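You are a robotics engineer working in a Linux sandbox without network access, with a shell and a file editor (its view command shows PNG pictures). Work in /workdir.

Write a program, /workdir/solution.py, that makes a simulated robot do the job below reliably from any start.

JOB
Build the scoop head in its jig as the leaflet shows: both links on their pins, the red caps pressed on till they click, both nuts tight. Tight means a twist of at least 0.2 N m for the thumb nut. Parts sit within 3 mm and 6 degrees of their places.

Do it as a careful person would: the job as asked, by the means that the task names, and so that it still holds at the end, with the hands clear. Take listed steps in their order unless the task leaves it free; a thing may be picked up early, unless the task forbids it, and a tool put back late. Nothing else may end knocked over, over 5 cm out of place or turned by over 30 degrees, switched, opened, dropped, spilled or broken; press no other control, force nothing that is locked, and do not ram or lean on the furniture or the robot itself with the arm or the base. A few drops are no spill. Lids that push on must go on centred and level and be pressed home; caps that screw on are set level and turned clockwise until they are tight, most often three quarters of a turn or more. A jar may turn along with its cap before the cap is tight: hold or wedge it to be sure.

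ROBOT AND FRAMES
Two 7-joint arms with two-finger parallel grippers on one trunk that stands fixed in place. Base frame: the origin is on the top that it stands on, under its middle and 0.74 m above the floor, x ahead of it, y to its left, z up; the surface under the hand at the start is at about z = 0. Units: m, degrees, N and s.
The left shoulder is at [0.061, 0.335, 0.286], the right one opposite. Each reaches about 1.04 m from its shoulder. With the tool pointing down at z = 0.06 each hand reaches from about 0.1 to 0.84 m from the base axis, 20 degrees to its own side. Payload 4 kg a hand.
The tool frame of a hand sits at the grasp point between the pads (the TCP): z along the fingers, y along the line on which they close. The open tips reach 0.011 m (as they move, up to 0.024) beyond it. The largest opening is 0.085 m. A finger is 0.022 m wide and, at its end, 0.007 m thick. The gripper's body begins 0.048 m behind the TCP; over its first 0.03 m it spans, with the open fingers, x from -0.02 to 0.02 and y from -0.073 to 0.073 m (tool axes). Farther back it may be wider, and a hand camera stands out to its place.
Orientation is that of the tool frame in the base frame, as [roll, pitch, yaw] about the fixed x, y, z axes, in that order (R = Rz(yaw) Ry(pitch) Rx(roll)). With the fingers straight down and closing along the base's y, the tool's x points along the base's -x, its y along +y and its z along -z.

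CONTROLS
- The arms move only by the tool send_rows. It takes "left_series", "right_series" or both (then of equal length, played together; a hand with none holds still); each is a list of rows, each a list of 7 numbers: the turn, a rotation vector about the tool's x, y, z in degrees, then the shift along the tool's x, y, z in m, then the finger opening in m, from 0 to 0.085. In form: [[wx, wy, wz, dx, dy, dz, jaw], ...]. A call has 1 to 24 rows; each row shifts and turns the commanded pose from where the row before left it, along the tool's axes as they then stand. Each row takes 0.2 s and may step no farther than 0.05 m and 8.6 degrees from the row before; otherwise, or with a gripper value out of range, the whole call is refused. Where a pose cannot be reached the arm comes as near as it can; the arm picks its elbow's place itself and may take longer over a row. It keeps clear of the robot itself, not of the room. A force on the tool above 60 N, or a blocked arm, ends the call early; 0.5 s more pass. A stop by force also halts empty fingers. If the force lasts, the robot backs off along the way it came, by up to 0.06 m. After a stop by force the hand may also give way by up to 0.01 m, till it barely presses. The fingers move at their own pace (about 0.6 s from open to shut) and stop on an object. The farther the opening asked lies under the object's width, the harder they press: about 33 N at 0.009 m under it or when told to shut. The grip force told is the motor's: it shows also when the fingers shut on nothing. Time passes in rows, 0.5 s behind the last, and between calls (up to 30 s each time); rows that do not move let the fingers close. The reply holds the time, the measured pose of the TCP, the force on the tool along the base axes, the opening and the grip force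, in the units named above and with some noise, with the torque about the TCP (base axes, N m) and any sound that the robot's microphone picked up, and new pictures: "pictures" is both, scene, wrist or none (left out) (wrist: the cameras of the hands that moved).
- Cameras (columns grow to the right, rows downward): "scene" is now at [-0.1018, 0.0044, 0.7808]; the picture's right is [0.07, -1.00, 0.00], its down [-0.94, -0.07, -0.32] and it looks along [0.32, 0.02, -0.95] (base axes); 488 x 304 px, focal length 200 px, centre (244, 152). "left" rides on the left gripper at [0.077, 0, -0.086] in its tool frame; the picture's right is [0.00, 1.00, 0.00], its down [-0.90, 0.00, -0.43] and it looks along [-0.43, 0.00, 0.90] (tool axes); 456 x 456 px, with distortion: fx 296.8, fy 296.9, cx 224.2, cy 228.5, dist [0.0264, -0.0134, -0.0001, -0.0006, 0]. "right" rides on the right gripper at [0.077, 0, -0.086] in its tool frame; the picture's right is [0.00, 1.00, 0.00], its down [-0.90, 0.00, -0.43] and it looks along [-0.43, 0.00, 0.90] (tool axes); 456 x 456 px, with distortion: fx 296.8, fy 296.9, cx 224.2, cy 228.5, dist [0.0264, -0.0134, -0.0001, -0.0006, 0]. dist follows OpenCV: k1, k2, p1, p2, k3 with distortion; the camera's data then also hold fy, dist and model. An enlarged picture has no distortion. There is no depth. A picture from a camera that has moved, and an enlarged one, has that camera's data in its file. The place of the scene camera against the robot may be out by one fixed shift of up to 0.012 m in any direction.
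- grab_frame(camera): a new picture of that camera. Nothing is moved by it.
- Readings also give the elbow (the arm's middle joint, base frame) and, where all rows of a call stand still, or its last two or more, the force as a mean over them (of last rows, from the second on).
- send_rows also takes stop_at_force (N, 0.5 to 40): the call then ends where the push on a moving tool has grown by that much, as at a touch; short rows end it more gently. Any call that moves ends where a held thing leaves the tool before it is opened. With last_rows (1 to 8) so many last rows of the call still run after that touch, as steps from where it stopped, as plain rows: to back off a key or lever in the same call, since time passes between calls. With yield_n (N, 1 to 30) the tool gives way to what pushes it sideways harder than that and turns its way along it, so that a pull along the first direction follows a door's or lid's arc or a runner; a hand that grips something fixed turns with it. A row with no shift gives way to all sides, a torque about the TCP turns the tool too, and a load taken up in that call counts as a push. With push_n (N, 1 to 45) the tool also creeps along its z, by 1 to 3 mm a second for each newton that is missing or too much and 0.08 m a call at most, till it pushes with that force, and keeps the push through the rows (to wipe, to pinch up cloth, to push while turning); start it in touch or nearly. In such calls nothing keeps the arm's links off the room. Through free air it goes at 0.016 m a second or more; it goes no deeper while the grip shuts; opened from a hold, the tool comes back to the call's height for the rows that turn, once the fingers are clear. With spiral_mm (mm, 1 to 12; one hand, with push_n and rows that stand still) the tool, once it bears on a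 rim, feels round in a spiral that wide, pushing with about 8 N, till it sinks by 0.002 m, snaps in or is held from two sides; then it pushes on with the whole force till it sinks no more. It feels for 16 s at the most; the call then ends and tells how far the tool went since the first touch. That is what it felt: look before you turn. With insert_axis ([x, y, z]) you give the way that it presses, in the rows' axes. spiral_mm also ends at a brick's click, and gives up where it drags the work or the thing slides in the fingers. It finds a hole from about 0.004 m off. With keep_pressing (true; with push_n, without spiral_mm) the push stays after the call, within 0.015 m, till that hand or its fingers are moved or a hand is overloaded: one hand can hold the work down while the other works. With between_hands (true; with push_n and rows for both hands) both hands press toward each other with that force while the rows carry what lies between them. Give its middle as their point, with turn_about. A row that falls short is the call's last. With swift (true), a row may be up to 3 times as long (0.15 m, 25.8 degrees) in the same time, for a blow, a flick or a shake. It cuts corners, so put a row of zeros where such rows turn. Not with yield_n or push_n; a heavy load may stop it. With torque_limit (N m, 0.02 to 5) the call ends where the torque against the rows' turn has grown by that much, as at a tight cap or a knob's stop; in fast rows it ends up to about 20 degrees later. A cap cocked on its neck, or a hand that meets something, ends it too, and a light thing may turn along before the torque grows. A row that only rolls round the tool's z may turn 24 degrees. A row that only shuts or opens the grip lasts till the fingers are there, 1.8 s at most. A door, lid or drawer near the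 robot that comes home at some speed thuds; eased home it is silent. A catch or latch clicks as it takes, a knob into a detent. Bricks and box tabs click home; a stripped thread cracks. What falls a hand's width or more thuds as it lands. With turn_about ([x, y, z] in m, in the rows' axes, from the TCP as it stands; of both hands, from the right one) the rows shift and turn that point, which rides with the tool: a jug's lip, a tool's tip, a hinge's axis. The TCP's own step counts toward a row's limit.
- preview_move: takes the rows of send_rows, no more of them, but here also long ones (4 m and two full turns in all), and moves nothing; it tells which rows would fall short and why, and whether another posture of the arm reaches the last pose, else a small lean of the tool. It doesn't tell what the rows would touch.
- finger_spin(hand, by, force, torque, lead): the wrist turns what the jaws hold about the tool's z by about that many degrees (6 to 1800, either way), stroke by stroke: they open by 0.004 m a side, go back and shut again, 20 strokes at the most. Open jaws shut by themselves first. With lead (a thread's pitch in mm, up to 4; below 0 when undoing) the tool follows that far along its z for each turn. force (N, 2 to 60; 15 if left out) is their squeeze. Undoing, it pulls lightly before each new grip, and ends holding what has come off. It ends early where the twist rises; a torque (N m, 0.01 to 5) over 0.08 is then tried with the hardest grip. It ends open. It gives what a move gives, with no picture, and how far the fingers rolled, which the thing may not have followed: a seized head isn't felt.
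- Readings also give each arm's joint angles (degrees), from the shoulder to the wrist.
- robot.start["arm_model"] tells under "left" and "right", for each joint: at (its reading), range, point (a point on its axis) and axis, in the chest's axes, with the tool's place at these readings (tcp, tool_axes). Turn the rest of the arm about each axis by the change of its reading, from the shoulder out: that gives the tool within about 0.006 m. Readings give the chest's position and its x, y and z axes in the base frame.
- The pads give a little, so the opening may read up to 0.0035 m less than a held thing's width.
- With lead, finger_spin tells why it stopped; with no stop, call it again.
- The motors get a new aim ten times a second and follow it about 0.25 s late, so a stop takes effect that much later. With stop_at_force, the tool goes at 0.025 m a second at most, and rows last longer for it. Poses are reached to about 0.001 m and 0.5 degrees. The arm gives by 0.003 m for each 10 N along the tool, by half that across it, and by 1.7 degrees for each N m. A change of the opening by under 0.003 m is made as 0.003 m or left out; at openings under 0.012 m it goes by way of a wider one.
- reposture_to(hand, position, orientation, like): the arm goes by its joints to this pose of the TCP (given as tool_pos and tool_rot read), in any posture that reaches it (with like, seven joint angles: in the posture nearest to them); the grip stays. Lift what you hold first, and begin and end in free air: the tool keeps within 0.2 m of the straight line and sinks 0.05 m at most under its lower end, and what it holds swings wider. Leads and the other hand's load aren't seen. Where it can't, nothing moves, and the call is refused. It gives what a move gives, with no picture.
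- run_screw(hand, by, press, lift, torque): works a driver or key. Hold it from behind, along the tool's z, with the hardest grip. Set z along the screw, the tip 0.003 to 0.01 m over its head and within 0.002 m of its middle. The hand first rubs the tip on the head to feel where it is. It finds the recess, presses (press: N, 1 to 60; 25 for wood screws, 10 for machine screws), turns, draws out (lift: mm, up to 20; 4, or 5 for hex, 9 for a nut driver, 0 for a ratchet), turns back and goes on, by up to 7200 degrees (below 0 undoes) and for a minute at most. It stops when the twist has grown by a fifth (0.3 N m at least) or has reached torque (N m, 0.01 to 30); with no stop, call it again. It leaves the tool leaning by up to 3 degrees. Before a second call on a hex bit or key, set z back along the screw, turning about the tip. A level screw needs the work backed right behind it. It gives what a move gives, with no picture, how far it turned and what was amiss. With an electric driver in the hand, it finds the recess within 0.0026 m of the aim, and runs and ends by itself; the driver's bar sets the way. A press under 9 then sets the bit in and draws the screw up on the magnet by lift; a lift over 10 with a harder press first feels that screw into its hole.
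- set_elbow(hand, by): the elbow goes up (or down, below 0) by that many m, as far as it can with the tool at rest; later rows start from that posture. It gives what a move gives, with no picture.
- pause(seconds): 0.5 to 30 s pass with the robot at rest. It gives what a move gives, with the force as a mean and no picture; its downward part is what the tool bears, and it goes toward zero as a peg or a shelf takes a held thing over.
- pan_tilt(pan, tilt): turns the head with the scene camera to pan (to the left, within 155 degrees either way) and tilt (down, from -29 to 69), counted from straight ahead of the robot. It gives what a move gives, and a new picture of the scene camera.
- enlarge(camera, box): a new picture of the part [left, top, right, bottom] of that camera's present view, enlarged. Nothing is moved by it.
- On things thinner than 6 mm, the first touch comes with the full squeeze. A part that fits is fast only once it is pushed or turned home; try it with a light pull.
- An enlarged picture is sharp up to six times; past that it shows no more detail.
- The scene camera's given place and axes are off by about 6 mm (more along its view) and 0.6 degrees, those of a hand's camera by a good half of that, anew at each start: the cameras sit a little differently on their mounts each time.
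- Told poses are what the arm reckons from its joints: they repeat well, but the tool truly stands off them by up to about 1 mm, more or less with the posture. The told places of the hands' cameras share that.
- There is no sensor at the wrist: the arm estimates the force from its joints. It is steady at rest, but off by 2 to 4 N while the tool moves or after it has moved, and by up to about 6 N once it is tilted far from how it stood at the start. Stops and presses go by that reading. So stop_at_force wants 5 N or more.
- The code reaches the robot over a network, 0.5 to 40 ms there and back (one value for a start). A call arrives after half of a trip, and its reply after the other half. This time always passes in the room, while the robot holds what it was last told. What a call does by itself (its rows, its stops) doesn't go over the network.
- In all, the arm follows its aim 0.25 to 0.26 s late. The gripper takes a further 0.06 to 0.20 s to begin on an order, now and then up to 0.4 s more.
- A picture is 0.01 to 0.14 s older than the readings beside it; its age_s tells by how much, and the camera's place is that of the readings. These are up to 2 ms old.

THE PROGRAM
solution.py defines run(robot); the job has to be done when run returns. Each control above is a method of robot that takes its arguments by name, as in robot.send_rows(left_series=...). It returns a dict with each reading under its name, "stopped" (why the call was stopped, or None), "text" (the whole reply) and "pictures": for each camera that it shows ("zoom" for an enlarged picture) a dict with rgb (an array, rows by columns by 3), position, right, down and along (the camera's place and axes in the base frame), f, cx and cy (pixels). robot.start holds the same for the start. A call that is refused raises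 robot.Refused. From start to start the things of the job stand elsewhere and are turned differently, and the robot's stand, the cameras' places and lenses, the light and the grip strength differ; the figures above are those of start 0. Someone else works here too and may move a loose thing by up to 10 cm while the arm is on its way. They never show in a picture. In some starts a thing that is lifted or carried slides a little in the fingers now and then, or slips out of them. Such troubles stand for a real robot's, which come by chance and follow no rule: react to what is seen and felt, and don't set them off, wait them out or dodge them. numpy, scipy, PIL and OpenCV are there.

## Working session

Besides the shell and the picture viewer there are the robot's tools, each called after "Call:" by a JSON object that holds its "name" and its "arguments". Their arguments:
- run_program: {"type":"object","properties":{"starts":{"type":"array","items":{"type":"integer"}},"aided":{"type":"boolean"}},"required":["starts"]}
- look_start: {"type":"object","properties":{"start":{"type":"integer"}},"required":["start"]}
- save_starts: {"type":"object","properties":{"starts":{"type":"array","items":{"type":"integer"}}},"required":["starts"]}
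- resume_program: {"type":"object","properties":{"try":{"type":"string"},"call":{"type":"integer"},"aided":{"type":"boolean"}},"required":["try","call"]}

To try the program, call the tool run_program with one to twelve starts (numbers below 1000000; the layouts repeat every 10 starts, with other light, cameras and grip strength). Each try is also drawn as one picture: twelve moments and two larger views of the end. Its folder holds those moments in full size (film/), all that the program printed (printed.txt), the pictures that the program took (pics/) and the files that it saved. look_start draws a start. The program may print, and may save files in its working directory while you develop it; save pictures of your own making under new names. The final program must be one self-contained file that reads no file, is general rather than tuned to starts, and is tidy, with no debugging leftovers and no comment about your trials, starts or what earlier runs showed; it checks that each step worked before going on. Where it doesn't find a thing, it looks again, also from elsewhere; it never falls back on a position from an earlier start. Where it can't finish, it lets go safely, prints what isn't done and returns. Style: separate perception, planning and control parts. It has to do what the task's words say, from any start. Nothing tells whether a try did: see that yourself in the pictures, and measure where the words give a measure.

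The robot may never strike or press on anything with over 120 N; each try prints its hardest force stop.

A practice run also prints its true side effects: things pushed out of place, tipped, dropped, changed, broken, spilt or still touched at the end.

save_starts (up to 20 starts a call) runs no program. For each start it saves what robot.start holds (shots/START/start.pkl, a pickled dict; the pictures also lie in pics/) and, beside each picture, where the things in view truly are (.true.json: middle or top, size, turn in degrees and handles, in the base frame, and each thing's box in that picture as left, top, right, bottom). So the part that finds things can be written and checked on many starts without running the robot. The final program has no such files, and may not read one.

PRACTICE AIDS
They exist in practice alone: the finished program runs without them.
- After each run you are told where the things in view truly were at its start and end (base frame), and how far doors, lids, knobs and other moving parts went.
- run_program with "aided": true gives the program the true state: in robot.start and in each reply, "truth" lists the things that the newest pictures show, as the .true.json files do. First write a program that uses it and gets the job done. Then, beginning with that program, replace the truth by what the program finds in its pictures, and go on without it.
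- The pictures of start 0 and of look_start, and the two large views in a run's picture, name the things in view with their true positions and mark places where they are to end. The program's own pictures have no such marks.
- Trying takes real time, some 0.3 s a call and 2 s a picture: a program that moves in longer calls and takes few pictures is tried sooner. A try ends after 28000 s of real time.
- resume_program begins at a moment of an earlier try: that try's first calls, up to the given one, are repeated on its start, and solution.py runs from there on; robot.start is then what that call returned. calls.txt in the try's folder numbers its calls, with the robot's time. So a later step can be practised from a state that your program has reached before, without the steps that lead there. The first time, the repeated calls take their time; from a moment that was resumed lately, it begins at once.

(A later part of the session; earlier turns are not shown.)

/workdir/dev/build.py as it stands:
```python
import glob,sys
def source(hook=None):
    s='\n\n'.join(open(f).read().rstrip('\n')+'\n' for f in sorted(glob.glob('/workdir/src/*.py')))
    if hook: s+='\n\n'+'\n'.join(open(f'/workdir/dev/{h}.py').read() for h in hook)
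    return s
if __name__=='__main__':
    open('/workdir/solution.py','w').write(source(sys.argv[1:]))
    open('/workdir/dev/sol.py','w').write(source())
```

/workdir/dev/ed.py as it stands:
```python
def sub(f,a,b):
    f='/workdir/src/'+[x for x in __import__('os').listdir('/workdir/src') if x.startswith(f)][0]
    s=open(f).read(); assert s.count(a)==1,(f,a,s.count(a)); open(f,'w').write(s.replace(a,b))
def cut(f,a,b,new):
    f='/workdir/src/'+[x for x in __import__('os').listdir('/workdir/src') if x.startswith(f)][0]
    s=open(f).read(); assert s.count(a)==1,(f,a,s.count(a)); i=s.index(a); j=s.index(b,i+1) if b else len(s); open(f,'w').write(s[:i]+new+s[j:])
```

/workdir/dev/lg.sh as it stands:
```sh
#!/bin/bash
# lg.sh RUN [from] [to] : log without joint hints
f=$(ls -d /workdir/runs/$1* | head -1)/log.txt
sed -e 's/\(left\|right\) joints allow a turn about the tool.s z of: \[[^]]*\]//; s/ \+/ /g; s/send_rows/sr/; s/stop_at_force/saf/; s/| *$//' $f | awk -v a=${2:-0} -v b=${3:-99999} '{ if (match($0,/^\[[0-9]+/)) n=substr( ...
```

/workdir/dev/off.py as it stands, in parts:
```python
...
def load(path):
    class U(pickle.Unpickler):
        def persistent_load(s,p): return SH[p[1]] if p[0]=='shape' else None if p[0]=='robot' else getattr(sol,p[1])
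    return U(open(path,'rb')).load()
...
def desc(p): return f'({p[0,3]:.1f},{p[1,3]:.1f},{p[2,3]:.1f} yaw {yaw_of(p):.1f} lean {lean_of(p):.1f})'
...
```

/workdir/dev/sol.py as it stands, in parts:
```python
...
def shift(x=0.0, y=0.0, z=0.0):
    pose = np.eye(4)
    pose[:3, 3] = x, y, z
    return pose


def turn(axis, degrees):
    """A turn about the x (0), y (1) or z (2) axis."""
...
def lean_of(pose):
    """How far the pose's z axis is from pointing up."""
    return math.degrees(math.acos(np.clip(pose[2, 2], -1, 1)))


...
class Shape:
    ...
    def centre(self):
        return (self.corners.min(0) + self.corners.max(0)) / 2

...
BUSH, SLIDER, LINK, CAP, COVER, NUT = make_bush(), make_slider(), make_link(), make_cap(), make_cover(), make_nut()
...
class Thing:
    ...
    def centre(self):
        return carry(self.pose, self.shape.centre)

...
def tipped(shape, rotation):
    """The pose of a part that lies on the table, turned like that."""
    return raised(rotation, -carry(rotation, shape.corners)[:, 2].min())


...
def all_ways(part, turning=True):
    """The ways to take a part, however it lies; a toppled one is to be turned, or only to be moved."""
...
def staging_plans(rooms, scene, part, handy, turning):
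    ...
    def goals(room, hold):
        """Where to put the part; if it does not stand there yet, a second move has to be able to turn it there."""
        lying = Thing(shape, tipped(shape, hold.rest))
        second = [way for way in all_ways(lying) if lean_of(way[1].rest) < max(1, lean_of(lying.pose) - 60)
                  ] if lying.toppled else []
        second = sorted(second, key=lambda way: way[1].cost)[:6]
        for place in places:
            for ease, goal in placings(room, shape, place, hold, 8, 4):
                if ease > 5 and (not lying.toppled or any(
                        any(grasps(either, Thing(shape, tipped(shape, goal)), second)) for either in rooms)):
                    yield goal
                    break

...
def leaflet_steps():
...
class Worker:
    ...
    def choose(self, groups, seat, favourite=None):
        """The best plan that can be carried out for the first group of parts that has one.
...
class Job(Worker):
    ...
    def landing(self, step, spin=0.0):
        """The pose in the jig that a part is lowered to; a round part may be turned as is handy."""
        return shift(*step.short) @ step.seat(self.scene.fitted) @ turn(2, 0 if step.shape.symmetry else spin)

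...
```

```bash
cd /workdir; sed -n 284,298p src/70_job.py; sed -n 360,427p src/20_models.py; cat dev/hook.py; cat dev/x1.py; cat dev/off.py | head -60
```

```text
                if can_carry(self.room(hand, [plan.part], True), plan):
                    return hand, plan
        for part in itertools.chain(*groups):
            if part.sure:
                self.scene.dismiss(part)
            self.scene.astray.add(part.shape)
        raise Trouble(f"no way was found to take the {part.shape.name}")

    # ---- handling ----

    def close_on(self, hand, plan, views):
        """From just above the part, looks at it once more, goes down and grips it."""
        scene, part, planned = self.scene, plan.part, plan.grasp
        view, least = hand.picture(part.centre, part.shape.radius + 12), 0.5 if part.sure else 0.6
        if not (scene.measure_loose([view], part, least) and scene.measure_loose([view] + views, part, least)

JIG, BOARD, LEAFLET = make_jig(), make_board(), make_leaflet()
JAWS = {1: make_jaw(1), -1: make_jaw(-1)}
BUSH, SLIDER, LINK, CAP, COVER, NUT = make_bush(), make_slider(), make_link(), make_cap(), make_cover(), make_nut()
PARTS_LIST = {JAWS[1]: 1, JAWS[-1]: 1, BUSH: 2, SLIDER: 1, LINK: 2, CAP: 2, COVER: 1, NUT: 2}


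@dataclass(eq=False)
class Thing:
    shape: Shape
    pose: np.ndarray
    sure: bool = False      # whether it is known which way up it lies

    @property
    def solids(self):
        return self.shape.solids.moved(self.pose)

    @property
    def centre(self):
        return carry(self.pose, self.shape.centre)

    @property
    def toppled(self):
        return lean_of(self.pose) > 8


def tipped(shape, rotation):
    """The pose of a part that lies on the table, turned like that."""
    return raised(rotation, -carry(rotation, shape.corners)[:, 2].min())


def solids_of(things):
    return sum((thing.solids for thing in things), Solids())


# The camera mast and its foot, in the base frame.
MAST = np.r_[beads((-5, 0, 106), (-165, 0, 740), 21), beads((0, 0, 10), (0, 0, 60), 49),
             beads((-90, 14, 106), (57, 14, 106), 18), beads((-90, -14, 106), (57, -14, 106), 18),
             [(-79, 0, 104, 38)]]
HEAD = np.array([(-140.0, 0, 780, 80)])

UPPER_ARM, FOREARM, WRIST_TO_TCP = 420.8, 314.3, 309.4
PAD_HALF_WIDTH, WIDEST_OPENING = 11.0, 85.0


def tip_reach(opening):
    """How far the fingertips stand beyond the TCP; they swing on short links."""
    return math.sqrt(57.5 ** 2 - (opening / 2 - 5.5) ** 2) - 33.1


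@lru_cache
def finger_balls(opening):
    half, tip = opening / 2, tip_reach(opening)
    pad = [(x, half + 3.6, tip - z, 3.6) for x in (-7.4, -2.5, 2.5, 7.4) for z in (3.6, 8.5, 13.5)]
    pad += [(x, half + 10, tip - z, 3.6) for x in (-4, 0, 4) for z in (8, 13.5)]
    pad += [(x, half + 6.8, tip - z, 6.8) for x in (-4.5, 4.5) for z in (19, 25, 31)]
    pad += [(x, half + y, tip, 0) for x in (-PAD_HALF_WIDTH, 0, PAD_HALF_WIDTH) for y in (0, 7)]
    knuckle = 55 + opening / 12, -63 - opening / 3.5
    links = [beads((x, *a), (x, *b), 9) for x in (-7, 7) for a, b in
             (((half + 9, tip - 38), (half + 24, tip - 51)), ((half + 24, tip - 51), knuckle))]
    links += [beads((x, half + 7, tip - 45), (x, 13, -77), 9) for x in (-11, 11)]
    finger = np.concatenate([pad] + links)
    return np.r_[finger, finger * (1, -1, 1, 1)]


# The palm, the camera with its bracket and the wrist, in the tool frame.
PALM = np.r_[beads((0, -22, -70), (0, 22, -70), 22), beads((0, 0, -100), (0, 0, -WRIST_TO_TCP), 45),
             beads((50, 0, -135), (85, 0, -108), 26)]
# ---------------- dev hook ----------------
import pickle, os, time, traceback, json, io, functools
np.set_printoptions(precision=2,suppress=True,linewidth=220,legacy='1.25')
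CFG=json.load(open('/workdir/dev/cfg.json'))
_G=globals(); _T0=time.time(); _LOG=open('log.txt','w'); _N=[0]; _LAST={}; _SHOTS=[]; _TRUE={}
def log(*a): print(f'[{_N[0]} {time.time()-_T0:.0f}s t={_LAST.get("time",0):.0f}]',*a,file=_LOG,flush=True)
class Proxy:
    def __init__(s,r): s.__dict__['r']=r
    def __getattr__(s,n):
        f=getattr(s.r,n)
        if n in('start','Refused'): return f
        def g(**k):
            _N[0]+=1
            try: r=f(**k)
            except Exception as e:
                log('  REFUSED',n,e); raise
            if 'time' in r: _LAST.update(r)
            tr=r.get('truth') or []
            if isinstance(tr,dict): tr=[t for k in tr.values() if isinstance(k,list) for t in k]
            for t in tr:
                if 'centre' not in t: continue
                c=np.array(t['centre'])*1000; old=_TRUE.setdefault(t['name'],[])
                if c[2]<90 and not any(math.dist(o[0],c)<4 and abs(o[1]-t.get('tilt',0))<8 for o in old):
                    old.append((c,t.get('tilt',0))); log('  TRUE',t['name'],c.round(1),'tilt',t.get('tilt'))
            if n not in('enlarge','grab_frame'):
                h='left' if 'left_series' in k or k.get('hand')=='left' else 'right'
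                o={a:b for a,b in k.items() if a not in('left_series','right_series','hand','position','orientation','like')}
                rows=k.get(h+'_series')
                if 'tq' in _LAST:
                    _LAST['tq'].append((r[h+'_torque'][2],round(r[h+'_width']*1000,1),round(r[h+'_gripper_force']))); return r
                extra=[l for l in r['text'].split('\n') if l.strip() and not l.startswith(('time','left_','right_','chest','head pan'))]
                log('  .',n,h[0],len(rows) if rows else '',o or '',np.array(r[h+'_tool_pos'])*1000,np.array(r[h+'_tool_rot']),'w',round(r[h+'_width']*1000,1),'F',np.array(r[h+'_force']),'|',' '.join(extra)[:400])
            return r
        return g
_SH={s.name:s for s in [JIG,BOARD,LEAFLET,*PARTS_LIST]}
class _P(pickle.Pickler):
    def persistent_id(s,o):
        if isinstance(o,Shape): return ('shape',o.name)
        if isinstance(o,Proxy): return ('robot','')
        if isinstance(o,type) and _G.get(o.__name__) is o and o.__module__==Job.__module__: return ('cls',o.__name__)
def _load(path,robot):
    class U(pickle.Unpickler):
        def persistent_load(s,p): return _SH[p[1]] if p[0]=='shape' else robot if p[0]=='robot' else _G[p[1]]
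    return U(open(path,'rb')).load()
def save(name,obj): 
    os.makedirs('st',exist_ok=True); _P(open(f'st/{_N[0]:04d}_{name.replace(" ","_")}.pkl','wb')).dump(obj)
def desc(p): return f'({p[0,3]:.1f},{p[1,3]:.1f},{p[2,3]:.1f} yaw {yaw_of(p):.1f} lean {lean_of(p):.1f})'
def overlay(v,things,name):
    k=1.5 if len(v.rgb)<600 else 1
    im=cv2.resize(v.rgb,None,fx=k,fy=k,interpolation=cv2.INTER_CUBIC);im=(255*(im/255.)**.7).astype(np.uint8)
    for t in things:
        eye=carry(inv(t.pose),v.eye);e=t.shape.edges_from(eye);e=e[~t.shape.solids.grown(-.15).hide(eye,e[:,:3])]
        P=carry(t.pose,e[:,:3]);P=P[~balls_hide(v.robot_balls,v.eye,P)]
        for u in v.project(P):
            if abs(u).max()<4000: cv2.circle(im,(int(((u[0]+.5)*k-.5)*16),int(((u[1]+.5)*k-.5)*16)),16,(255,0,255),-1,cv2.LINE_AA,4)
    os.makedirs('ov',exist_ok=True); cv2.imwrite(f'ov/{v.n:04d}_{name.replace(" ","_")}.png',im[...,::-1])
_vinit=View.__init__
def _vi(s,*a):
    _vinit(s,*a); s.n=_N[0]
    if CFG.get('views',1): save('view',dict(s.__dict__))
View.__init__=_vi
_fit=fit_edges; _QUIET=[0]
def fit_edges(views,shape,guess,prior,reach,others=Solids()):
    f=_fit(views,shape,guess,prior,reach,others)
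    if not _QUIET[0]:
        log('    fit',shape.name,[v.n for v in views],desc(f.pose),'d',to_step(inv(guess)@f.pose),'sup',round(f.support,2))
        for v in views[-1:]: overlay(v,[Thing(shape,f.pose)],shape.name)
        if CFG.get('views',1): save('fit_'+shape.name,([v.n for v in views],shape,guess,prior,reach,others.pieces,f.pose))
    return f
_upd=Scene.update
def _u(s,v):
    _QUIET[0]+=1; t=time.time(); _upd(s,v); _QUIET[0]-=1
    log('  update',round(time.time()-t,1),'s','; '.join(f'{t.shape.name} {t.centre[0]:.0f},{t.centre[1]:.0f},{t.pose[2,3]:.0f}' for t in s.loose)); overlay(v,s.loose+s.assembly(),'scene')
Scene.update=_u
def trace(cls,name,show=lambda r:''):
    f=getattr(cls,name)
    @functools.wraps(f)
    def g(s,*a,**k):
        t=time.time(); log(name,*[getattr(x,'name',None) or (desc(x) if isinstance(x,np.ndarray) and x.shape==(4,4) else '') for x in a])
        try: r=f(s,*a,**k)
        except (Trouble,GiveUp) as e:
            if not getattr(e,'logged',0): log('  !!',type(e).__name__,e); e.logged=1
            raise
        x=show(r)
        if x: log(f'  {name} ->',x,f'{time.time()-t:.1f}s')
        return r
    setattr(cls,name,g)
def dplan(r):
    h,p=r; return f'{h.name} {p.part.shape.name} at {desc(p.part.pose)} grasp {desc(p.grasp)} open {p.opening} merit {p.merit:.0f} direct {p.direct} onward {p.onward is not None} rest {lean_of(p.hold.rest):.0f} goal {desc(p.goal)}'
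for n in CFG.get('trace',[]):
    if hasattr(Job,n): trace(Job,n,dplan if n=='choose' else lambda r:str(r) if isinstance(r,(bool,float,np.floating)) else '')
_cal=calibrate
def calibrate(m,s):
    r=_cal(m,s); log('  calib',*([to_step(inv(m)@r[0]),desc(r[1]),[to_step(inv(r[1])@t@r[0]@inv(t@m)@f.pose) for t,f in s]] if r else ['FAILED'])); return r
def quiet(name,show):
    f=_G[name]
    def g(*a,**k):
        _QUIET[0]+=1
        try: r=f(*a,**k)
        finally: _QUIET[0]-=1
        if not _QUIET[0]:
            views,shape,guess=show(*a)
            log('    '+name,shape.name,[v.n for v in views],desc(r.pose),'d',to_step(inv(guess)@r.pose),'sup',round(r.support,2)); overlay(views[0],[Thing(shape,r.pose)],shape.name)
            if CFG.get('views',1): save(name+'_'+shape.name,([v.n for v in views],shape,guess,r.pose))
        return r
    _G[name]=g
quiet('fit_loose',lambda vs,p,o:(vs,p.shape,p.pose))
quiet('fit_fallen',lambda vs,sh,m,*a:(vs[::-1],sh,shift(*m)))
_sus=Scene.suspects
def _s(s,v,sh):
    _QUIET[0]+=1; t=time.time(); r=_sus(s,v,sh); _QUIET[0]-=1
    log('  suspects',v.n,round(time.time()-t,1),'s',[f'{t.centre.round()} {lean_of(t.pose):.0f}' for t in r]); overlay(v,r,'suspects'); return r
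Scene.suspects=_s
_fly=Hand.fly; _RNG=np.random.default_rng(); _DROP={}
def _fl(s,route,room):
    if s.held and route and CFG.get('drop') and _LAST.get('step') not in _DROP:
        _DROP[_LAST['step']]=d=(_RNG.random()*100<CFG['drop']) if not CFG.get('only') else any(x in _LAST['step'] for x in CFG['only'].split(','))
        if d:
            P=[p for leg in route for p in leg]; k=int(_RNG.integers(len(P)))+1
            for i in range(0,k,14): s.follow(P[i:min(k,i+14)])
            log('=== INJECT DROP',s.held.shape.name,desc(s.tool))
            s.set_opening(min(85,s.hold.width+14)); s.set_opening(0); s.check_load()
    return _fly(s,route,room)
Hand.fly=_fl
quiet('fit_held',lambda v,h,t:([v],h.shape,t@h.pose))
quiet('best_fit',lambda vs,sh,gs,*a:(vs,sh,gs[0]))
_do=Job.do
class Halt(BaseException): pass
def _d(s,step):
    save('job_'+step.name,s); log('=== STEP',step.name); _LAST['step']=step.name
    if step.name==CFG.get('stop'): raise Halt
    try: return _do(s,step)
    except (Trouble,GiveUp) as e:
        if not getattr(e,'logged',0): log('  !!',type(e).__name__,e)
        raise
    except Exception:
        log('  !! CRASH',traceback.format_exc()); raise
Job.do=_d
_fin=Job.put_in
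def _f(s,hand,step,seat):
    save('held_'+step.name,(s,hand,step.name,seat))
    if step.name==CFG.get('hold'): raise Halt
    return _fin(s,hand,step,seat)
Job.put_in=_f
_wr=Hand.wring
def _w(s,t):
    _LAST['tq']=[]; r=_wr(s,t); log('  WRING',round(r,2),_LAST.pop('tq')); return r
Hand.wring=_w
_tidy=Hand.tidy_posture
def _t(s,room):
    p=s.model.posture(s.tool)
    if 0: log('    drift',np.round(s.joints-p),'q',np.round(s.joints),'elbow',round(math.dist(s.elbow,s.model.frames(p)[0])))
    return _tidy(s,room)
Hand.tidy_posture=_t
def run(robot):
    robot=Proxy(robot)
    try:
        if CFG.get('resume'):
            _N[0]=int(os.path.basename(CFG['resume'])[:4]); job=_load(CFG['resume'],robot)
            if isinstance(job,tuple):
                job,hand,name,seat=job; step=[x for x in leaflet_steps() if x.name==name][0]
                _G.update(hand=hand,step=step,seat=seat)
                if not CFG.get('exec'):
                    try: job.put_in(hand,step,seat)
                    except Trouble: job.recover()
        else: job=Job(robot)
        if CFG.get('exec'): exec(open(CFG['exec']).read(),{**_G,'job':job,'robot':robot})
        else: job.run()
    except Halt: print('halt')
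    except Exception:
        log(traceback.format_exc()); print(traceback.format_exc()[-500:])
    print('calls',_N[0],'real',round(time.time()-_T0),'sim',_LAST.get('time'))
robot.start.setdefault('pictures',{})['scene']={'rgb':np.zeros((304,488,3))}
for st in leaflet_steps()[8:9]: job.persist(st)
"""offline helpers"""
import pickle,sys,time,numpy as np,cv2
sys.path.insert(0,'/workdir/dev')
from sol import *
np.set_printoptions(precision=1,suppress=True,linewidth=200,legacy='1.25')
def tool_of(r,h):
    T=shift(*np.array(r[h+'_tool_pos'])*1000);T[:3,:3]=Rotation.from_euler('xyz',r[h+'_tool_rot'],degrees=True).as_matrix();return T
def cam_of(p):
    T=shift(*np.array(p['position'])*1000);U,_,V=np.linalg.svd(np.array([p['right'],p['down'],p['along']]).T);T[:3,:3]=U@V;return T
ARMS={h:ArmModel(h,(60,y,286)) for h,y in(('left',330),('right',-330))}
def robot_balls(st):
    b=[MAST]
    for h,a in ARMS.items():
        T=tool_of(st,h);b+=[a.column,a.limb_balls(T,np.array(st[h+'_elbow'])*1000),carry_balls(T,hand_balls(st[h+'_width']*1000))]
    return np.concatenate(b)
def mosaic(s):
    st,t=pickle.load(open(f'/workdir/runs/011_start{s}/tiles.pkl','rb'))
    im=np.vstack([np.hstack([z['rgb'] for z in t[4*r:4*r+4]]) for r in range(4)])
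    return st,View(im,cam_of(t[0]),t[0]['f'],(t[0]['cx']-.5,t[0]['cy']-.5),table_colour(im),robot_balls(st)+(0,0,0,8))
PAL=[(BLUE,(60,90,140)),(NEUTRAL,(130,130,130)),(WOOD,(170,130,80)),(PALE,(230,230,230)),(DARK,(20,20,20)),(GREEN,(0,200,0)),(ORANGE,(255,120,0)),(RED,(255,0,0)),(YELLOW,(255,255,0)),(BLOCKED,(90,0,90))]
def flagpic(v):
    o=np.zeros(v.rgb.shape,np.uint8);o[:]=(0,255,255)
    for f,c in PAL:o[v.flags&f>0]=c
    return o
def draw(v,things,im=None,k=1,col=(255,0,255),label=True):
    if im is None:
        im=cv2.resize(v.rgb,None,fx=k,fy=k,interpolation=cv2.INTER_CUBIC);im=(255*(im/255.)**.7).astype(np.uint8)
    for t in things:
        eye=carry(inv(t.pose),v.eye);e=t.shape.edges_from(eye);e=e[~t.shape.solids.grown(-.15).hide(eye,e[:,:3])]
        for u in v.project(carry(t.pose,e[:,:3])):
            if abs(u).max()<4000: cv2.circle(im,(int(((u[0]+.5)*k-.5)*16),int(((u[1]+.5)*k-.5)*16)),16,col,-1,cv2.LINE_AA,4)
        u=v.project(t.centre)*k
        if label and abs(u).max()<4000: cv2.putText(im,t.shape.name,(int(u[0])+12,int(u[1])-12),0,.5,(255,255,0),1)
    return im
def sheet(ims,out='/workdir/pics/a.png',c=2,w=None):
    ims=[cv2.resize(i,(w,int(w*i.shape[0]/i.shape[1])),interpolation=cv2.INTER_AREA) if w else i for i in ims]
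    H=max(i.shape[0] for i in ims);W=max(i.shape[1] for i in ims)
    ims=[np.pad(i,((0,H-i.shape[0]),(0,W-i.shape[1]),(0,0))) for i in ims]
    while len(ims)%c: ims.append(ims[0]*0)
    cv2.imwrite(out,np.vstack([np.hstack(ims[i:i+c]) for i in range(0,len(ims),c)])[...,::-1])
import sol,glob,os
SH={s.name:s for s in [JIG,BOARD,LEAFLET,*PARTS_LIST]}
def load(path):
    class U(pickle.Unpickler):
        def persistent_load(s,p): return SH[p[1]] if p[0]=='shape' else None if p[0]=='robot' else getattr(sol,p[1])
    return U(open(path,'rb')).load()
def rundir(r): return sorted(glob.glob(f'/workdir/runs/{r}*'))[0]
def view(r,n):
    d=load(f'{rundir(r)}/st/{n:04d}_view.pkl');return View(d['rgb'],d['pose'],d['focal'],d['centre'],d['table'],d['robot_balls'])
def desc(p): return f'({p[0,3]:.1f},{p[1,3]:.1f},{p[2,3]:.1f} yaw {yaw_of(p):.1f} lean {lean_of(p):.1f})'
def crop(v,p,half,size=400,gamma=.7):
    p=np.array(p,float);u=v.project(p);s=v.scale(p)*half;k=size/2/s
    im=cv2.warpAffine(v.rgb,np.array([[k,0,size/2-u[0]*k],[0,k,size/2-u[1]*k]]),(size,size),flags=cv2.INTER_CUBIC)
    return (255*(im/255.)**gamma).astype(np.uint8)
def views_of(r): return [int(os.path.basename(f)[:4]) for f in sorted(glob.glob(rundir(r)+'/st/*_view.pkl'))]
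def seen_in(r,p,first=0,last=9999,least=0):
    out=[]
    for n in views_of(r):
        if first<=n<=last:
            v=view(r,n);p=np.array(p,float)
```

```bash
cd /workdir; cat src/60_control.py
```

```text
# =============================================================================
# Control
# =============================================================================

class Trouble(Exception):
    """Something went wrong that another try may put right."""


class GiveUp(Exception):
    """The job cannot be finished."""


def camera_pose(picture):
    pose = shift(*1000 * np.asarray(picture["position"]))
    u, _, vt = np.linalg.svd(np.array([picture["right"], picture["down"], picture["along"]]).T)
    pose[:3, :3] = u @ vt
    return pose


class Hand:
    """One arm with its gripper and its camera."""

    AIM_STEP, AIM_TURN = 1.09, 0.5      # the arm takes its aims in steps of this size

    def __init__(self, rig, name):
        self.rig, self.name = rig, name
        start = rig.robot.start
        foot, shoulder = 1000 * (np.array(start["arm_model"][name]["point"][:2]) + start["chest position"])
        self.model = ArmModel(name, (*foot[:2], shoulder[2]))
        self.read(start)
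        picture = start["pictures"][name]
        self.told_mount = self.mount = inv(self.tool) @ camera_pose(picture)
        self.lens = picture["f"], np.array([picture["cx"], picture["cy"]]), len(picture["rgb"])
        self.table_colour = None
        self.opening = WIDEST_OPENING
        self.held = None        # a Thing with its pose in the tool frame
        self.hold = None        # the way in which it was taken
        self.gripped = 0.0      # the opening that the fingers read with it
        self.calibrated = False
        self.waiting = False    # whether it stands out of the other's way

    def read(self, reply):
        value = lambda key: np.array(reply[f"{self.name}_{key}"], float)
        self.tool = shift(*1000 * value("tool_pos"))
        self.tool[:3, :3] = Rotation.from_euler("xyz", value("tool_rot"), degrees=True).as_matrix()
        self.joints, self.elbow = value("joint angles"), 1000 * value("elbow")
        self.force, self.torque, self.width = value("force"), value("torque"), 1000 * float(value("width"))

    @property
    def outline(self):
        """The hand and its load as balls in the tool frame."""
        balls = hand_balls(min(self.width, WIDEST_OPENING))
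        return np.r_[balls, carry_balls(self.held.pose, self.held.shape.balls)] if self.held else balls

    @property
    def envelope(self):
        """The outline, with the fingers also where they are about to go."""
        return self.outline if self.held else np.r_[self.outline, finger_balls(self.opening)]

    @property
    def load(self):
        return Thing(self.held.shape, self.tool @ self.held.pose)

    @property
    def body(self):
        return np.r_[self.model.column, self.model.body(self.tool, self.outline, self.elbow)]

    # ---- moving ----

    def send(self, steps, **options):
        """Plays steps (shift, turn) in the tool's axes. Returns the reply to the last call."""
        rows = [[*map(float, step[3:]), *(float(mm) / 1000 for mm in step[:3]), self.opening / 1000]
                for step in steps]
        for first in range(0, len(rows), 24):
            reply = self.rig.call("send_rows", **{f"{self.name}_series": rows[first:first + 24]}, **options)
            if reply["stopped"]:
                break
        return reply

    def follow(self, poses, **options):
        return self.send([to_step(inv(a) @ b) for a, b in zip([self.tool] + poses, poses)], **options)

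    def line(self, goal, stride=25.0, **options):
        step = to_step(inv(self.tool) @ goal)
        count = math.ceil(max(np.linalg.norm(step[:3]), 5.5 * np.linalg.norm(step[3:]), 0.01) / stride)
        return self.follow([self.tool @ from_step(step * (i + 1) / count) for i in range(count)], **options)

    def via(self, poses, stride):
        """Goes in straight lines through some poses."""
        for pose in poses:
            if abs(self.error_to(pose)).max() > 1.5:
                self.line(pose, stride)

    def error_to(self, goal):
        """The shift and the turn, about the base's axes, that are left to the goal."""
        return np.r_[goal[:3, 3] - self.tool[:3, 3], to_step(goal @ inv(self.tool))[3:]]

    def align(self, goal):
        """Comes as close to a pose nearby as the arm's steps allow."""
        self.line(goal, 10)
        steps = np.repeat([self.AIM_STEP, self.AIM_TURN], 3)
        for _ in range(3):
            error = self.error_to(goal)
            error = np.round(error / steps) * steps * (abs(error) > 0.6 * steps)
            if not error.any():
                break
            self.line(shift(*self.tool[:3, 3] + error[:3]) @ from_step([0, 0, 0, *error[3:]])
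                      @ shift(*-self.tool[:3, 3]) @ self.tool)

    def lower(self, by, force, stride=5.0):
        """Goes straight down until it meets that force. Returns whether it did."""
        return bool(self.line(raised(self.tool, -by), stride, stop_at_force=force)["stopped"])

    def feel(self, way, force):
        """Slides along a short way, given in the base frame, while pushing lightly down."""
        step = np.r_[way @ self.tool[:3, :3] / 2, 0, 0, 0]
        return self.send([step, step], push_n=force)

    def rise(self, level=SAFE_LEVEL, gently=0.0):
        if gently:
            self.line(raised(self.tool, gently), 4)
        goal = lifted(self.tool, self.outline, level)
        if goal[2, 3] > self.tool[2, 3] + 1:
            self.line(goal, 20)

    def set_opening(self, opening):
        self.opening = float(np.clip(opening, 0, WIDEST_OPENING))
        return self.send([np.zeros(6)])

    def take(self, shape, hold, grasp):
        """Shuts the fingers on a part; `grasp` is where the tool would stand for exactly that hold."""
        opening = self.opening
        self.set_opening(0)
        if abs(self.width - hold.width + 1) > 3:
            self.set_opening(opening)
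            raise Trouble(f"the fingers did not get the {shape.name}")
        x, _, z = (inv(self.tool) @ grasp)[:3, 3]
        self.held, self.hold, self.gripped = Thing(shape, shift(x, 0, z) @ inv(hold.pose)), hold, self.width

    def release(self, play):
        """Opens the fingers that much wider than the part."""
        self.set_opening(max(self.hold.width, self.width) + play)
        self.held = None

    def spin(self, torque):
        """Turns a nut clockwise for a while, or until it meets that twist, and lets go."""
        self.rig.call("finger_spin", hand=self.name, by=1800, force=15, torque=torque, lead=NUT_PITCH)
        self.held = None
        self.set_opening(NUT.grip.width + 13)

    def wring(self, torque):
        """Turns a nut on with the hardest grip and lets go. Returns the twist at which it stands fast, or 0.

        A weak grip slips before that twist is reached; the nut's lobes then push the fingers apart.
        """
        def twist():
            self.send([np.array([0, 0, 0, 0, 0, 6])])
            return self.torque[2]

        opening, idle = self.opening, np.median([twist() for _ in range(3)])
        self.set_opening(0)
        most, widths = 0.0, [self.width]
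        while most < torque and len(widths) <= 12:
            most = max(most, twist() - idle)
            widths.append(self.width)
        self.set_opening(opening)
        slipped = max(widths - np.minimum.accumulate(widths)) > 0.6
        return most if most >= torque or slipped else 0.0

    def reposture(self, goal, posture, room):
        """Goes by the joints to a pose in a given posture. Returns whether there was room for that."""
        hand = self.outline
        least = min(0.0, room.clearance(self.tool, hand, self.elbow) - 3)
        for joints in np.linspace(self.joints, posture, 9)[1:-1]:
            elbow, tool = self.model.frames(joints)
            if room.clearance(tool, hand, elbow) < least or room.low_clearance(tool, hand) < 10:
                return False
        try:
            self.rig.call("reposture_to", hand=self.name, position=(goal[:3, 3] / 1000).tolist(),
                          orientation=Rotation.from_matrix(goal[:3, :3]).as_euler("xyz", degrees=True).tolist(),
                          like=posture.tolist())
        except Trouble:
            return False
        return True

    def tidy_posture(self, room):
        """Brings the elbow back on top, which the plans count on. Returns whether it is there."""
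        posture = self.model.posture(self.tool)
        if posture is None or (math.dist(self.elbow, self.model.frames(posture)[0]) < 75 and not (
                (abs(self.joints) > 135) & (abs(self.joints) > abs(posture) + 8))[::2].any()):
            return True
        return self.reposture(self.tool, posture, room)

    def fly(self, route, room):
        """Follows a route through the air and checks that it got there. An arm that gets stuck goes back."""
        self.waiting = False
        for leg in route:
            for part in np.array_split(np.arange(len(leg)), math.ceil(len(leg) / 14)):
                before, goal = (self.tool, self.joints), leg[part[-1]]
                reply = self.follow([leg[i] for i in part])
                self.check_load()
                error = self.error_to(goal)
                if reply["stopped"] or np.linalg.norm(error[:3]) > 8 or np.linalg.norm(error[3:]) > 3:
                    if not self.tidy_posture(room):
                        self.reposture(*before, room)
                    raise Trouble(f"the {self.name} arm fell short on its way")
                self.tidy_posture(room)

    def check_load(self):
        if self.held and self.width < 1.5:
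            self.rig.dropped.append(self.load)
            self.held = None
            raise Trouble(f"the {self.rig.dropped[-1].shape.name} slipped out")
        if self.held and abs(self.width - self.gripped) > 4:
            self.gripped = self.width
            raise Trouble(f"the {self.held.shape.name} shifted in the fingers")

    # ---- looking ----

    def picture(self, target=None, half_size=0.0):
        """A view of that much round a target, or of all that the camera sees."""
        self.rig.settle()
        focal, centre, size = self.lens
        half, middle = size // 2, np.array([size // 2] * 2)
        if target is not None:
            seen = carry(inv(self.tool @ self.mount), target)
            half = int(np.clip(focal * half_size / seen[2], size / 12, size / 2))
            middle = np.clip(centre + focal * seen[:2] / seen[2], half, size - half).astype(int)
        box = [int(edge) for edge in (*middle - half, *middle + half)]
        picture = self.rig.robot.enlarge(camera=self.name, box=box)["pictures"]["zoom"]
        self.tool[:3, :3] = (camera_pose(picture) @ inv(self.told_mount))[:3, :3]
        if target is None:
            self.table_colour = table_colour(picture["rgb"])
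        opening = self.hold.width + 0.5 if self.held else min(self.width, WIDEST_OPENING)
        own = carry_balls(self.tool, hand_balls(opening) + (0, 0, 0, 1))
        others = np.r_[MAST, self.model.column, self.rig.other(self).body] + (0, 0, 0, 3)
        return View(picture["rgb"], self.tool @ self.mount, picture["f"],
                    (picture["cx"] - 0.5, picture["cy"] - 0.5), self.table_colour, np.r_[own, others])


class Rig:
    """The robot: its two hands and its head camera."""

    def __init__(self, robot):
        self.robot = robot
        self.hands = [Hand(self, "left"), Hand(self, "right")]
        self.sounds = []
        self.dropped = []       # the parts that slipped out, each where that was noticed
        self.head_offset = np.zeros(3)
        self.at_rest = True

    def other(self, hand):
        return self.hands[hand is self.hands[0]]

    def call(self, control, **arguments):
        try:
            reply = getattr(self.robot, control)(**arguments)
        except self.robot.Refused as refusal:
            raise Trouble(f"{control} was refused: {refusal}") from refusal
        for hand in self.hands:
            hand.read(reply)
        self.at_rest = control == "pause"
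        self.sounds += [line for line in reply["text"].splitlines() if line.startswith("heard")]
        return reply

    def settle(self):
        """Lets the arms come to rest, since a picture is older than the readings beside it."""
        if not self.at_rest:
            self.call("pause", seconds=0.5)

    def heard_click(self):
        return any("snap" in sound or "click" in sound for sound in self.sounds)

    def overview(self):
        """The head camera's view, put together from enlarged tiles."""
        height, width = self.robot.start["pictures"]["scene"]["rgb"].shape[:2]
        w, h = width // 4, height // 4
        tiles = [[self.robot.enlarge(camera="scene", box=[w * i, h * j, w * i + w, h * j + h])["pictures"]["zoom"]
                  for i in range(4)] for j in range(4)]
        rgb = np.vstack([np.hstack([tile["rgb"] for tile in row]) for row in tiles])
        first = tiles[0][0]
        balls = np.concatenate([MAST] + [hand.body for hand in self.hands]) + (0, 0, 0, 8)
        return View(rgb, shift(*self.head_offset) @ camera_pose(first), first["f"],
                    (first["cx"] - 0.5, first["cy"] - 0.5), table_colour(rgb), balls)
```

```bash
cd /workdir/dev; cat > _e.py <<'EOF'
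from ed import *
sub('50','''        second = [way for way in all_ways(lying) if lean_of(way[1].rest) < max(1, lean_of(lying.pose) - 60)
                  ] if lying.toppled else []
        second = sorted(second, key=lambda way: way[1].cost)[:6]
''','''        second = sorted(all_ways(lying) if lying.toppled else [], key=lambda way: way[1].cost)
        second = [way for way in second if lean_of(way[1].rest) < max(1, lean_of(lying.pose) - 60)][:6]
''')
EOF
python3 _e.py; cd ..; python3 dev/build.py; cd dev; cat > _t.py <<'EOF'
from off import *
job=load('/workdir/runs/037_start81/st/0403_job_right_cap.pkl')
sc=job.scene
print([(t.shape.name,t.centre.round(),t.sure) for t in sc.loose])
sc.loose=[t for t in sc.loose if t.shape is not CAP]
cap=Thing(CAP,shift(125,-175.6,0)@tipped(CAP,turn(0,180)),True)
print(desc(cap.pose),type(cap.toppled))
sc.loose.append(cap)
st=leaflet_steps()[8]
t=time.time()
try:
    h,p=job.choose([[cap]],job.landing(st))
    print(h.name,desc(p.grasp),desc(p.goal),lean_of(p.hold.rest),p.direct,job.margin)
except Trouble as e: print('T',e)
print(time.time()-t)
EOF
python3 _t.py
```

```text
[('nut', array([291.,  48.,   9.]), False), ('board', array([335., 168.,   3.]), False), ('nut', array([ 131., -522.,   10.]), False), ('board', array([ 254., -565.,    9.]), False), ('cover', array([ 189., -450.,    4.]), False), ('nut', array([   1., -185.,    7.]), False), ('cap', array([ 124., -178.,    8.]), False)]
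(125.0,-175.6,15.2 yaw 0.0 lean 180.0) <class 'bool'>
right (127.7,-171.0,28.9 yaw 60.0 lean 155.0) (343.9,-178.9,15.2 yaw 150.0 lean 180.0) 180.0 False 16.0
10.113962650299072
```

```bash
cd /workdir/dev; (timeout 550 python3 dry.py same 0 > o.txt 2>&1 &) ; timeout 550 python3 dry.py same 201 > o2.txt 2>&1; sleep 5; tail -15 o.txt; echo; tail -30 o2.txt
```

```text
0 0 0 OK  sim 379 cpu 8 staged 0.0 narrow 0 ho 0   
1 1 0 OK  sim 463 cpu 23 staged 3.0 narrow 0 ho 0   
2 2 0 OK  sim 442 cpu 22 staged 2.0 narrow 0 ho 0   
4 4 0 OK  sim 412 cpu 21 staged 2.0 narrow 0 ho 0   
3 3 0 OK  sim 454 cpu 31 staged 3.0 narrow 0 ho 0   
6 6 0 OK  sim 424 cpu 18 staged 1.0 narrow 0 ho 0   
5 5 0 OK  sim 522 cpu 34 staged 5.0 narrow 0 ho 0   
8 8 0 OK  sim 417 cpu 19 staged 2.5 narrow 0 ho 0   
7 7 0 OK  sim 484 cpu 34 staged 3.0 narrow 0 ho 0   
9 9 0 OK  sim 450 cpu 17 staged 2.0 narrow 0 ho 0   
10 of 10

0 0 201 OK  sim 646 cpu 41 staged 4.0 narrow 0 ho 0 bush@140,127,0/0 bush@348,109,0/0 cap@73,102,0/180  ['collision left (82.2,90.1,46.1 yaw 127.3 lean 118.0) -1 arm 167 mast -1 follow<line<via<pick<fetch<do<persist<run', 'collision left (82.2,90.1,46.1 yaw 127.3 lean 118.0) -1 arm 167 mast -1 follow<line<align<close_on<pick<fetch<do<persist<run'] 
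1 1 201 OK  sim 629 cpu 42 staged 5.0 narrow 2 ho 0 bush@109,-18,0/90 bush@176,307,0/0 bush@-2,63,0/0   
3 3 201 OK  sim 448 cpu 29 staged 3.0 narrow 0 ho 0   
2 2 201 OK  sim 634 cpu 53 staged 3.5 narrow 0 ho 2 left jaw@52,219,0/180 left jaw@189,320,0/180 right jaw@249,26,0/167   
4 4 201 OK  sim 536 cpu 37 staged 4.0 narrow 0 ho 0 bush@32,192,0/90 bush@80,259,0/0 bush@307,173,0/0   
5 5 201 OK  sim 598 cpu 40 staged 5.0 narrow 0 ho 0 bush@202,30,0/0 bush@327,-349,0/90 bush@320,-316,0/0   
6 6 201 OK  sim 695 cpu 54 staged 4.5 narrow 0 ho 1 bush@120,-270,0/0 bush@141,-244,0/90 link@120,-115,0/90   
7 7 201 OK  sim 608 cpu 30 staged 3.0 narrow 0 ho 0 left jaw@60,-205,0/0 bush@335,-179,0/0 slider@278,99,0/0   
8 8 201 OK  sim 676 cpu 42 staged 6.0 narrow 0 ho 3 left jaw@125,-41,0/180 left jaw@352,-175,0/164 left jaw@453,200,0/90   
9 9 201 OK  sim 664 cpu 43 staged 5.5 narrow 0 ho 0 bush@147,377,0/0 bush@59,58,0/90 bush@135,166,0/0   
10 of 10
```

```bash
cd /workdir; cat dev/cfg.py; python3 dev/cfg.py resume=/workdir/runs/037_start81/st/0403_job_right_cap.pkl exec=/workdir/dev/x1.py
```

```text
import json,sys,subprocess
c=dict(trace='calibrate search look_at_part examine hand_over look_at_load choose pick put_down aim slide_on insert make_way lay_aside press seen_in_place stand_back close_up push_forward'.split())
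for a in sys.argv[1:]:
    k,v=a.split('=');c[k]=int(v) if v.isdigit() else v
json.dump(c,open('/workdir/dev/cfg.json','w'))
subprocess.run(['python3','/workdir/dev/build.py','hook'])
```

Call:
{"name": "resume_program", "arguments": {"try": "037_start81", "call": 403}}

```text
start 81: the program ran to its end; ended at 719 s after 161 calls; force stops 0; side effects: none; picture: runs/045_start81/film.png
truly, at the start (base frame, m): scoop jaw middle [0.166, 0.031, 0.029], turned -156.0 degrees; link middle [0.278, 0.171, 0.019], turned -93.0 degrees; scoop jaw middle [0.372, -0.411, 0.029], turned -93.0 degrees; bush middle [0.337, -0.637, 0.018], turned -8.0 degrees; link middle [0.215, -0.586, 0.019], turned -91.0 degrees; slider middle [0.343, 0.007, 0.009], turned -2.0 degrees; cover plate middle [0.187, -0.446, 0.004], turned -65.0 degrees; thumb nut middle [0.291, 0.048, 0.009], turned 79.0 degrees; pin cap middle [0.139, -0.594, 0.007], turned 149.0 degrees; thumb nut middle [0.131, -0.522, 0.009], turned -133.0 degrees; parts board middle [0.272, -0.587, 0.009], turned -91.0 degrees; scoop leaflet middle [0.554, -0.211, 0.133], turned -93.0 degrees; parts board middle [0.335, 0.168, 0.009], turned -93.0 degrees
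truly, at the end (base frame, m): scoop jaw middle [0.203, -0.267, 0.051], turned -1.0 degrees; link middle [0.251, -0.214, 0.066], turned -70.0 degrees; scoop jaw middle [0.249, -0.267, 0.051], turned -2.0 degrees; link middle [0.203, -0.213, 0.066], turned -110.0 degrees; slider middle [0.227, -0.13, 0.061], turned 0.0 degrees; cover plate middle [0.187, -0.446, 0.004], turned -65.0 degrees; pin cap middle [0.263, -0.247, 0.078], turned -125.0 degrees; thumb nut middle [0.291, 0.048, 0.009], turned 79.0 degrees; pin cap middle [0.191, -0.246, 0.078], turned 29.0 degrees; thumb nut middle [0.131, -0.522, 0.009], turned -133.0 degrees; scoop leaflet middle [0.554, -0.211, 0.133], turned -93.0 degrees; parts board middle [0.272, -0.587, 0.009], turned -91.0 degrees; parts board middle [0.335, 0.168, 0.009], turned -93.0 degrees
calls 564 real 329 sim 718.6
```

```bash
cd /workdir; W=220 dev/lg.sh 045_start81 400 600 | grep 'STEP\|!!\|heard\|choose ->\|put_down\|hand_over' | cut -c1-220
```

```text
[403 1s t=0] === STEP right cap
[437 47s t=526] choose -> right cap at (125.1,-175.6,14.5 yaw 178.0 lean 179.9) grasp (125.0,-170.2,29.2 yaw 91.0 lean 155.0) open 26.0 merit -44 direct False onward False rest 180 goal (343.8,-198.8,15.2 yaw -134.0 lean
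[441 68s t=540] choose -> right cap at (125.0,-175.7,14.5 yaw 178.0 lean 179.8) grasp (124.6,-170.3,29.2 yaw 92.9 lean 155.0) open 26.0 merit -45 direct False onward False rest 180 goal (343.8,-198.8,15.2 yaw -132.0 lean
[450 85s t=561] put_down right (343.8,-198.8,15.2 yaw -132.0 lean 179.8)
[460 102s t=573] choose -> right cap at (343.8,-198.8,15.2 yaw -132.0 lean 179.8) grasp (346.8,-184.8,26.4 yaw -102.3 lean 118.0) open 26.0 merit -79 direct False onward False rest 90 goal (343.9,-178.9,12.9 yaw 75.0 lea
[466 114s t=585] choose -> right cap at (344.1,-198.5,15.1 yaw -132.0 lean 179.8) grasp (348.4,-184.8,26.3 yaw -107.2 lean 118.0) open 26.0 merit -79 direct False onward False rest 90 goal (343.9,-178.9,12.9 yaw 75.0 lea
[476 130s t=599] put_down right (343.9,-178.9,12.9 yaw 75.0 lean 90.0)
[489 169s t=619] choose -> right cap at (343.9,-178.9,12.9 yaw 75.0 lean 90.0) grasp (339.5,-195.3,33.7 yaw -105.0 lean 145.0) open 26.0 merit -21 direct False onward False rest 0 goal (344.1,-138.9,6.5 yaw -75.0 lean 0.
[506 204s t=642] choose -> right cap at (348.4,-176.7,7.2 yaw -102.5 lean 90.4) grasp (344.5,-193.2,27.9 yaw -103.3 lean 145.0) open 26.0 merit -20 direct False onward False rest 0 goal (343.9,-178.9,6.6 yaw -90.0 lean 0
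[516 231s t=662] put_down right (343.9,-178.9,6.6 yaw -90.0 lean 0.0)
[527 263s t=678] choose -> left cap at (343.9,-178.9,6.6 yaw -90.0 lean 0.0) grasp (343.9,-178.9,33.9 yaw -60.0 lean 180.0) open 26.0 merit 39 direct True onward False rest 0 goal (190.5,-245.4,70.5 yaw -90.1 lean 0.0) 0
[535 281s t=692] choose -> left cap at (344.5,-180.3,5.7 yaw -90.0 lean 0.0) grasp (344.5,-180.3,33.1 yaw -60.0 lean 180.0) open 26.0 merit 39 direct True onward False rest 0 goal (190.5,-245.4,70.5 yaw -90.1 lean 0.0) 0
[558 320s t=713] . sr l 4 {'saf': 12} [ 190.7 -245.3 98.5] [-179.8 0. -90. ] w 13.9 F [-1.7 2.7 14.2] | heard: snap
```

```bash
cd /workdir; rm -rf dev/src_045; cp -r src dev/src_045; python3 dev/cfg.py; df -h /workdir | tail -1
```

```text
/dev/vda        252G   21G   62G  25% /
```

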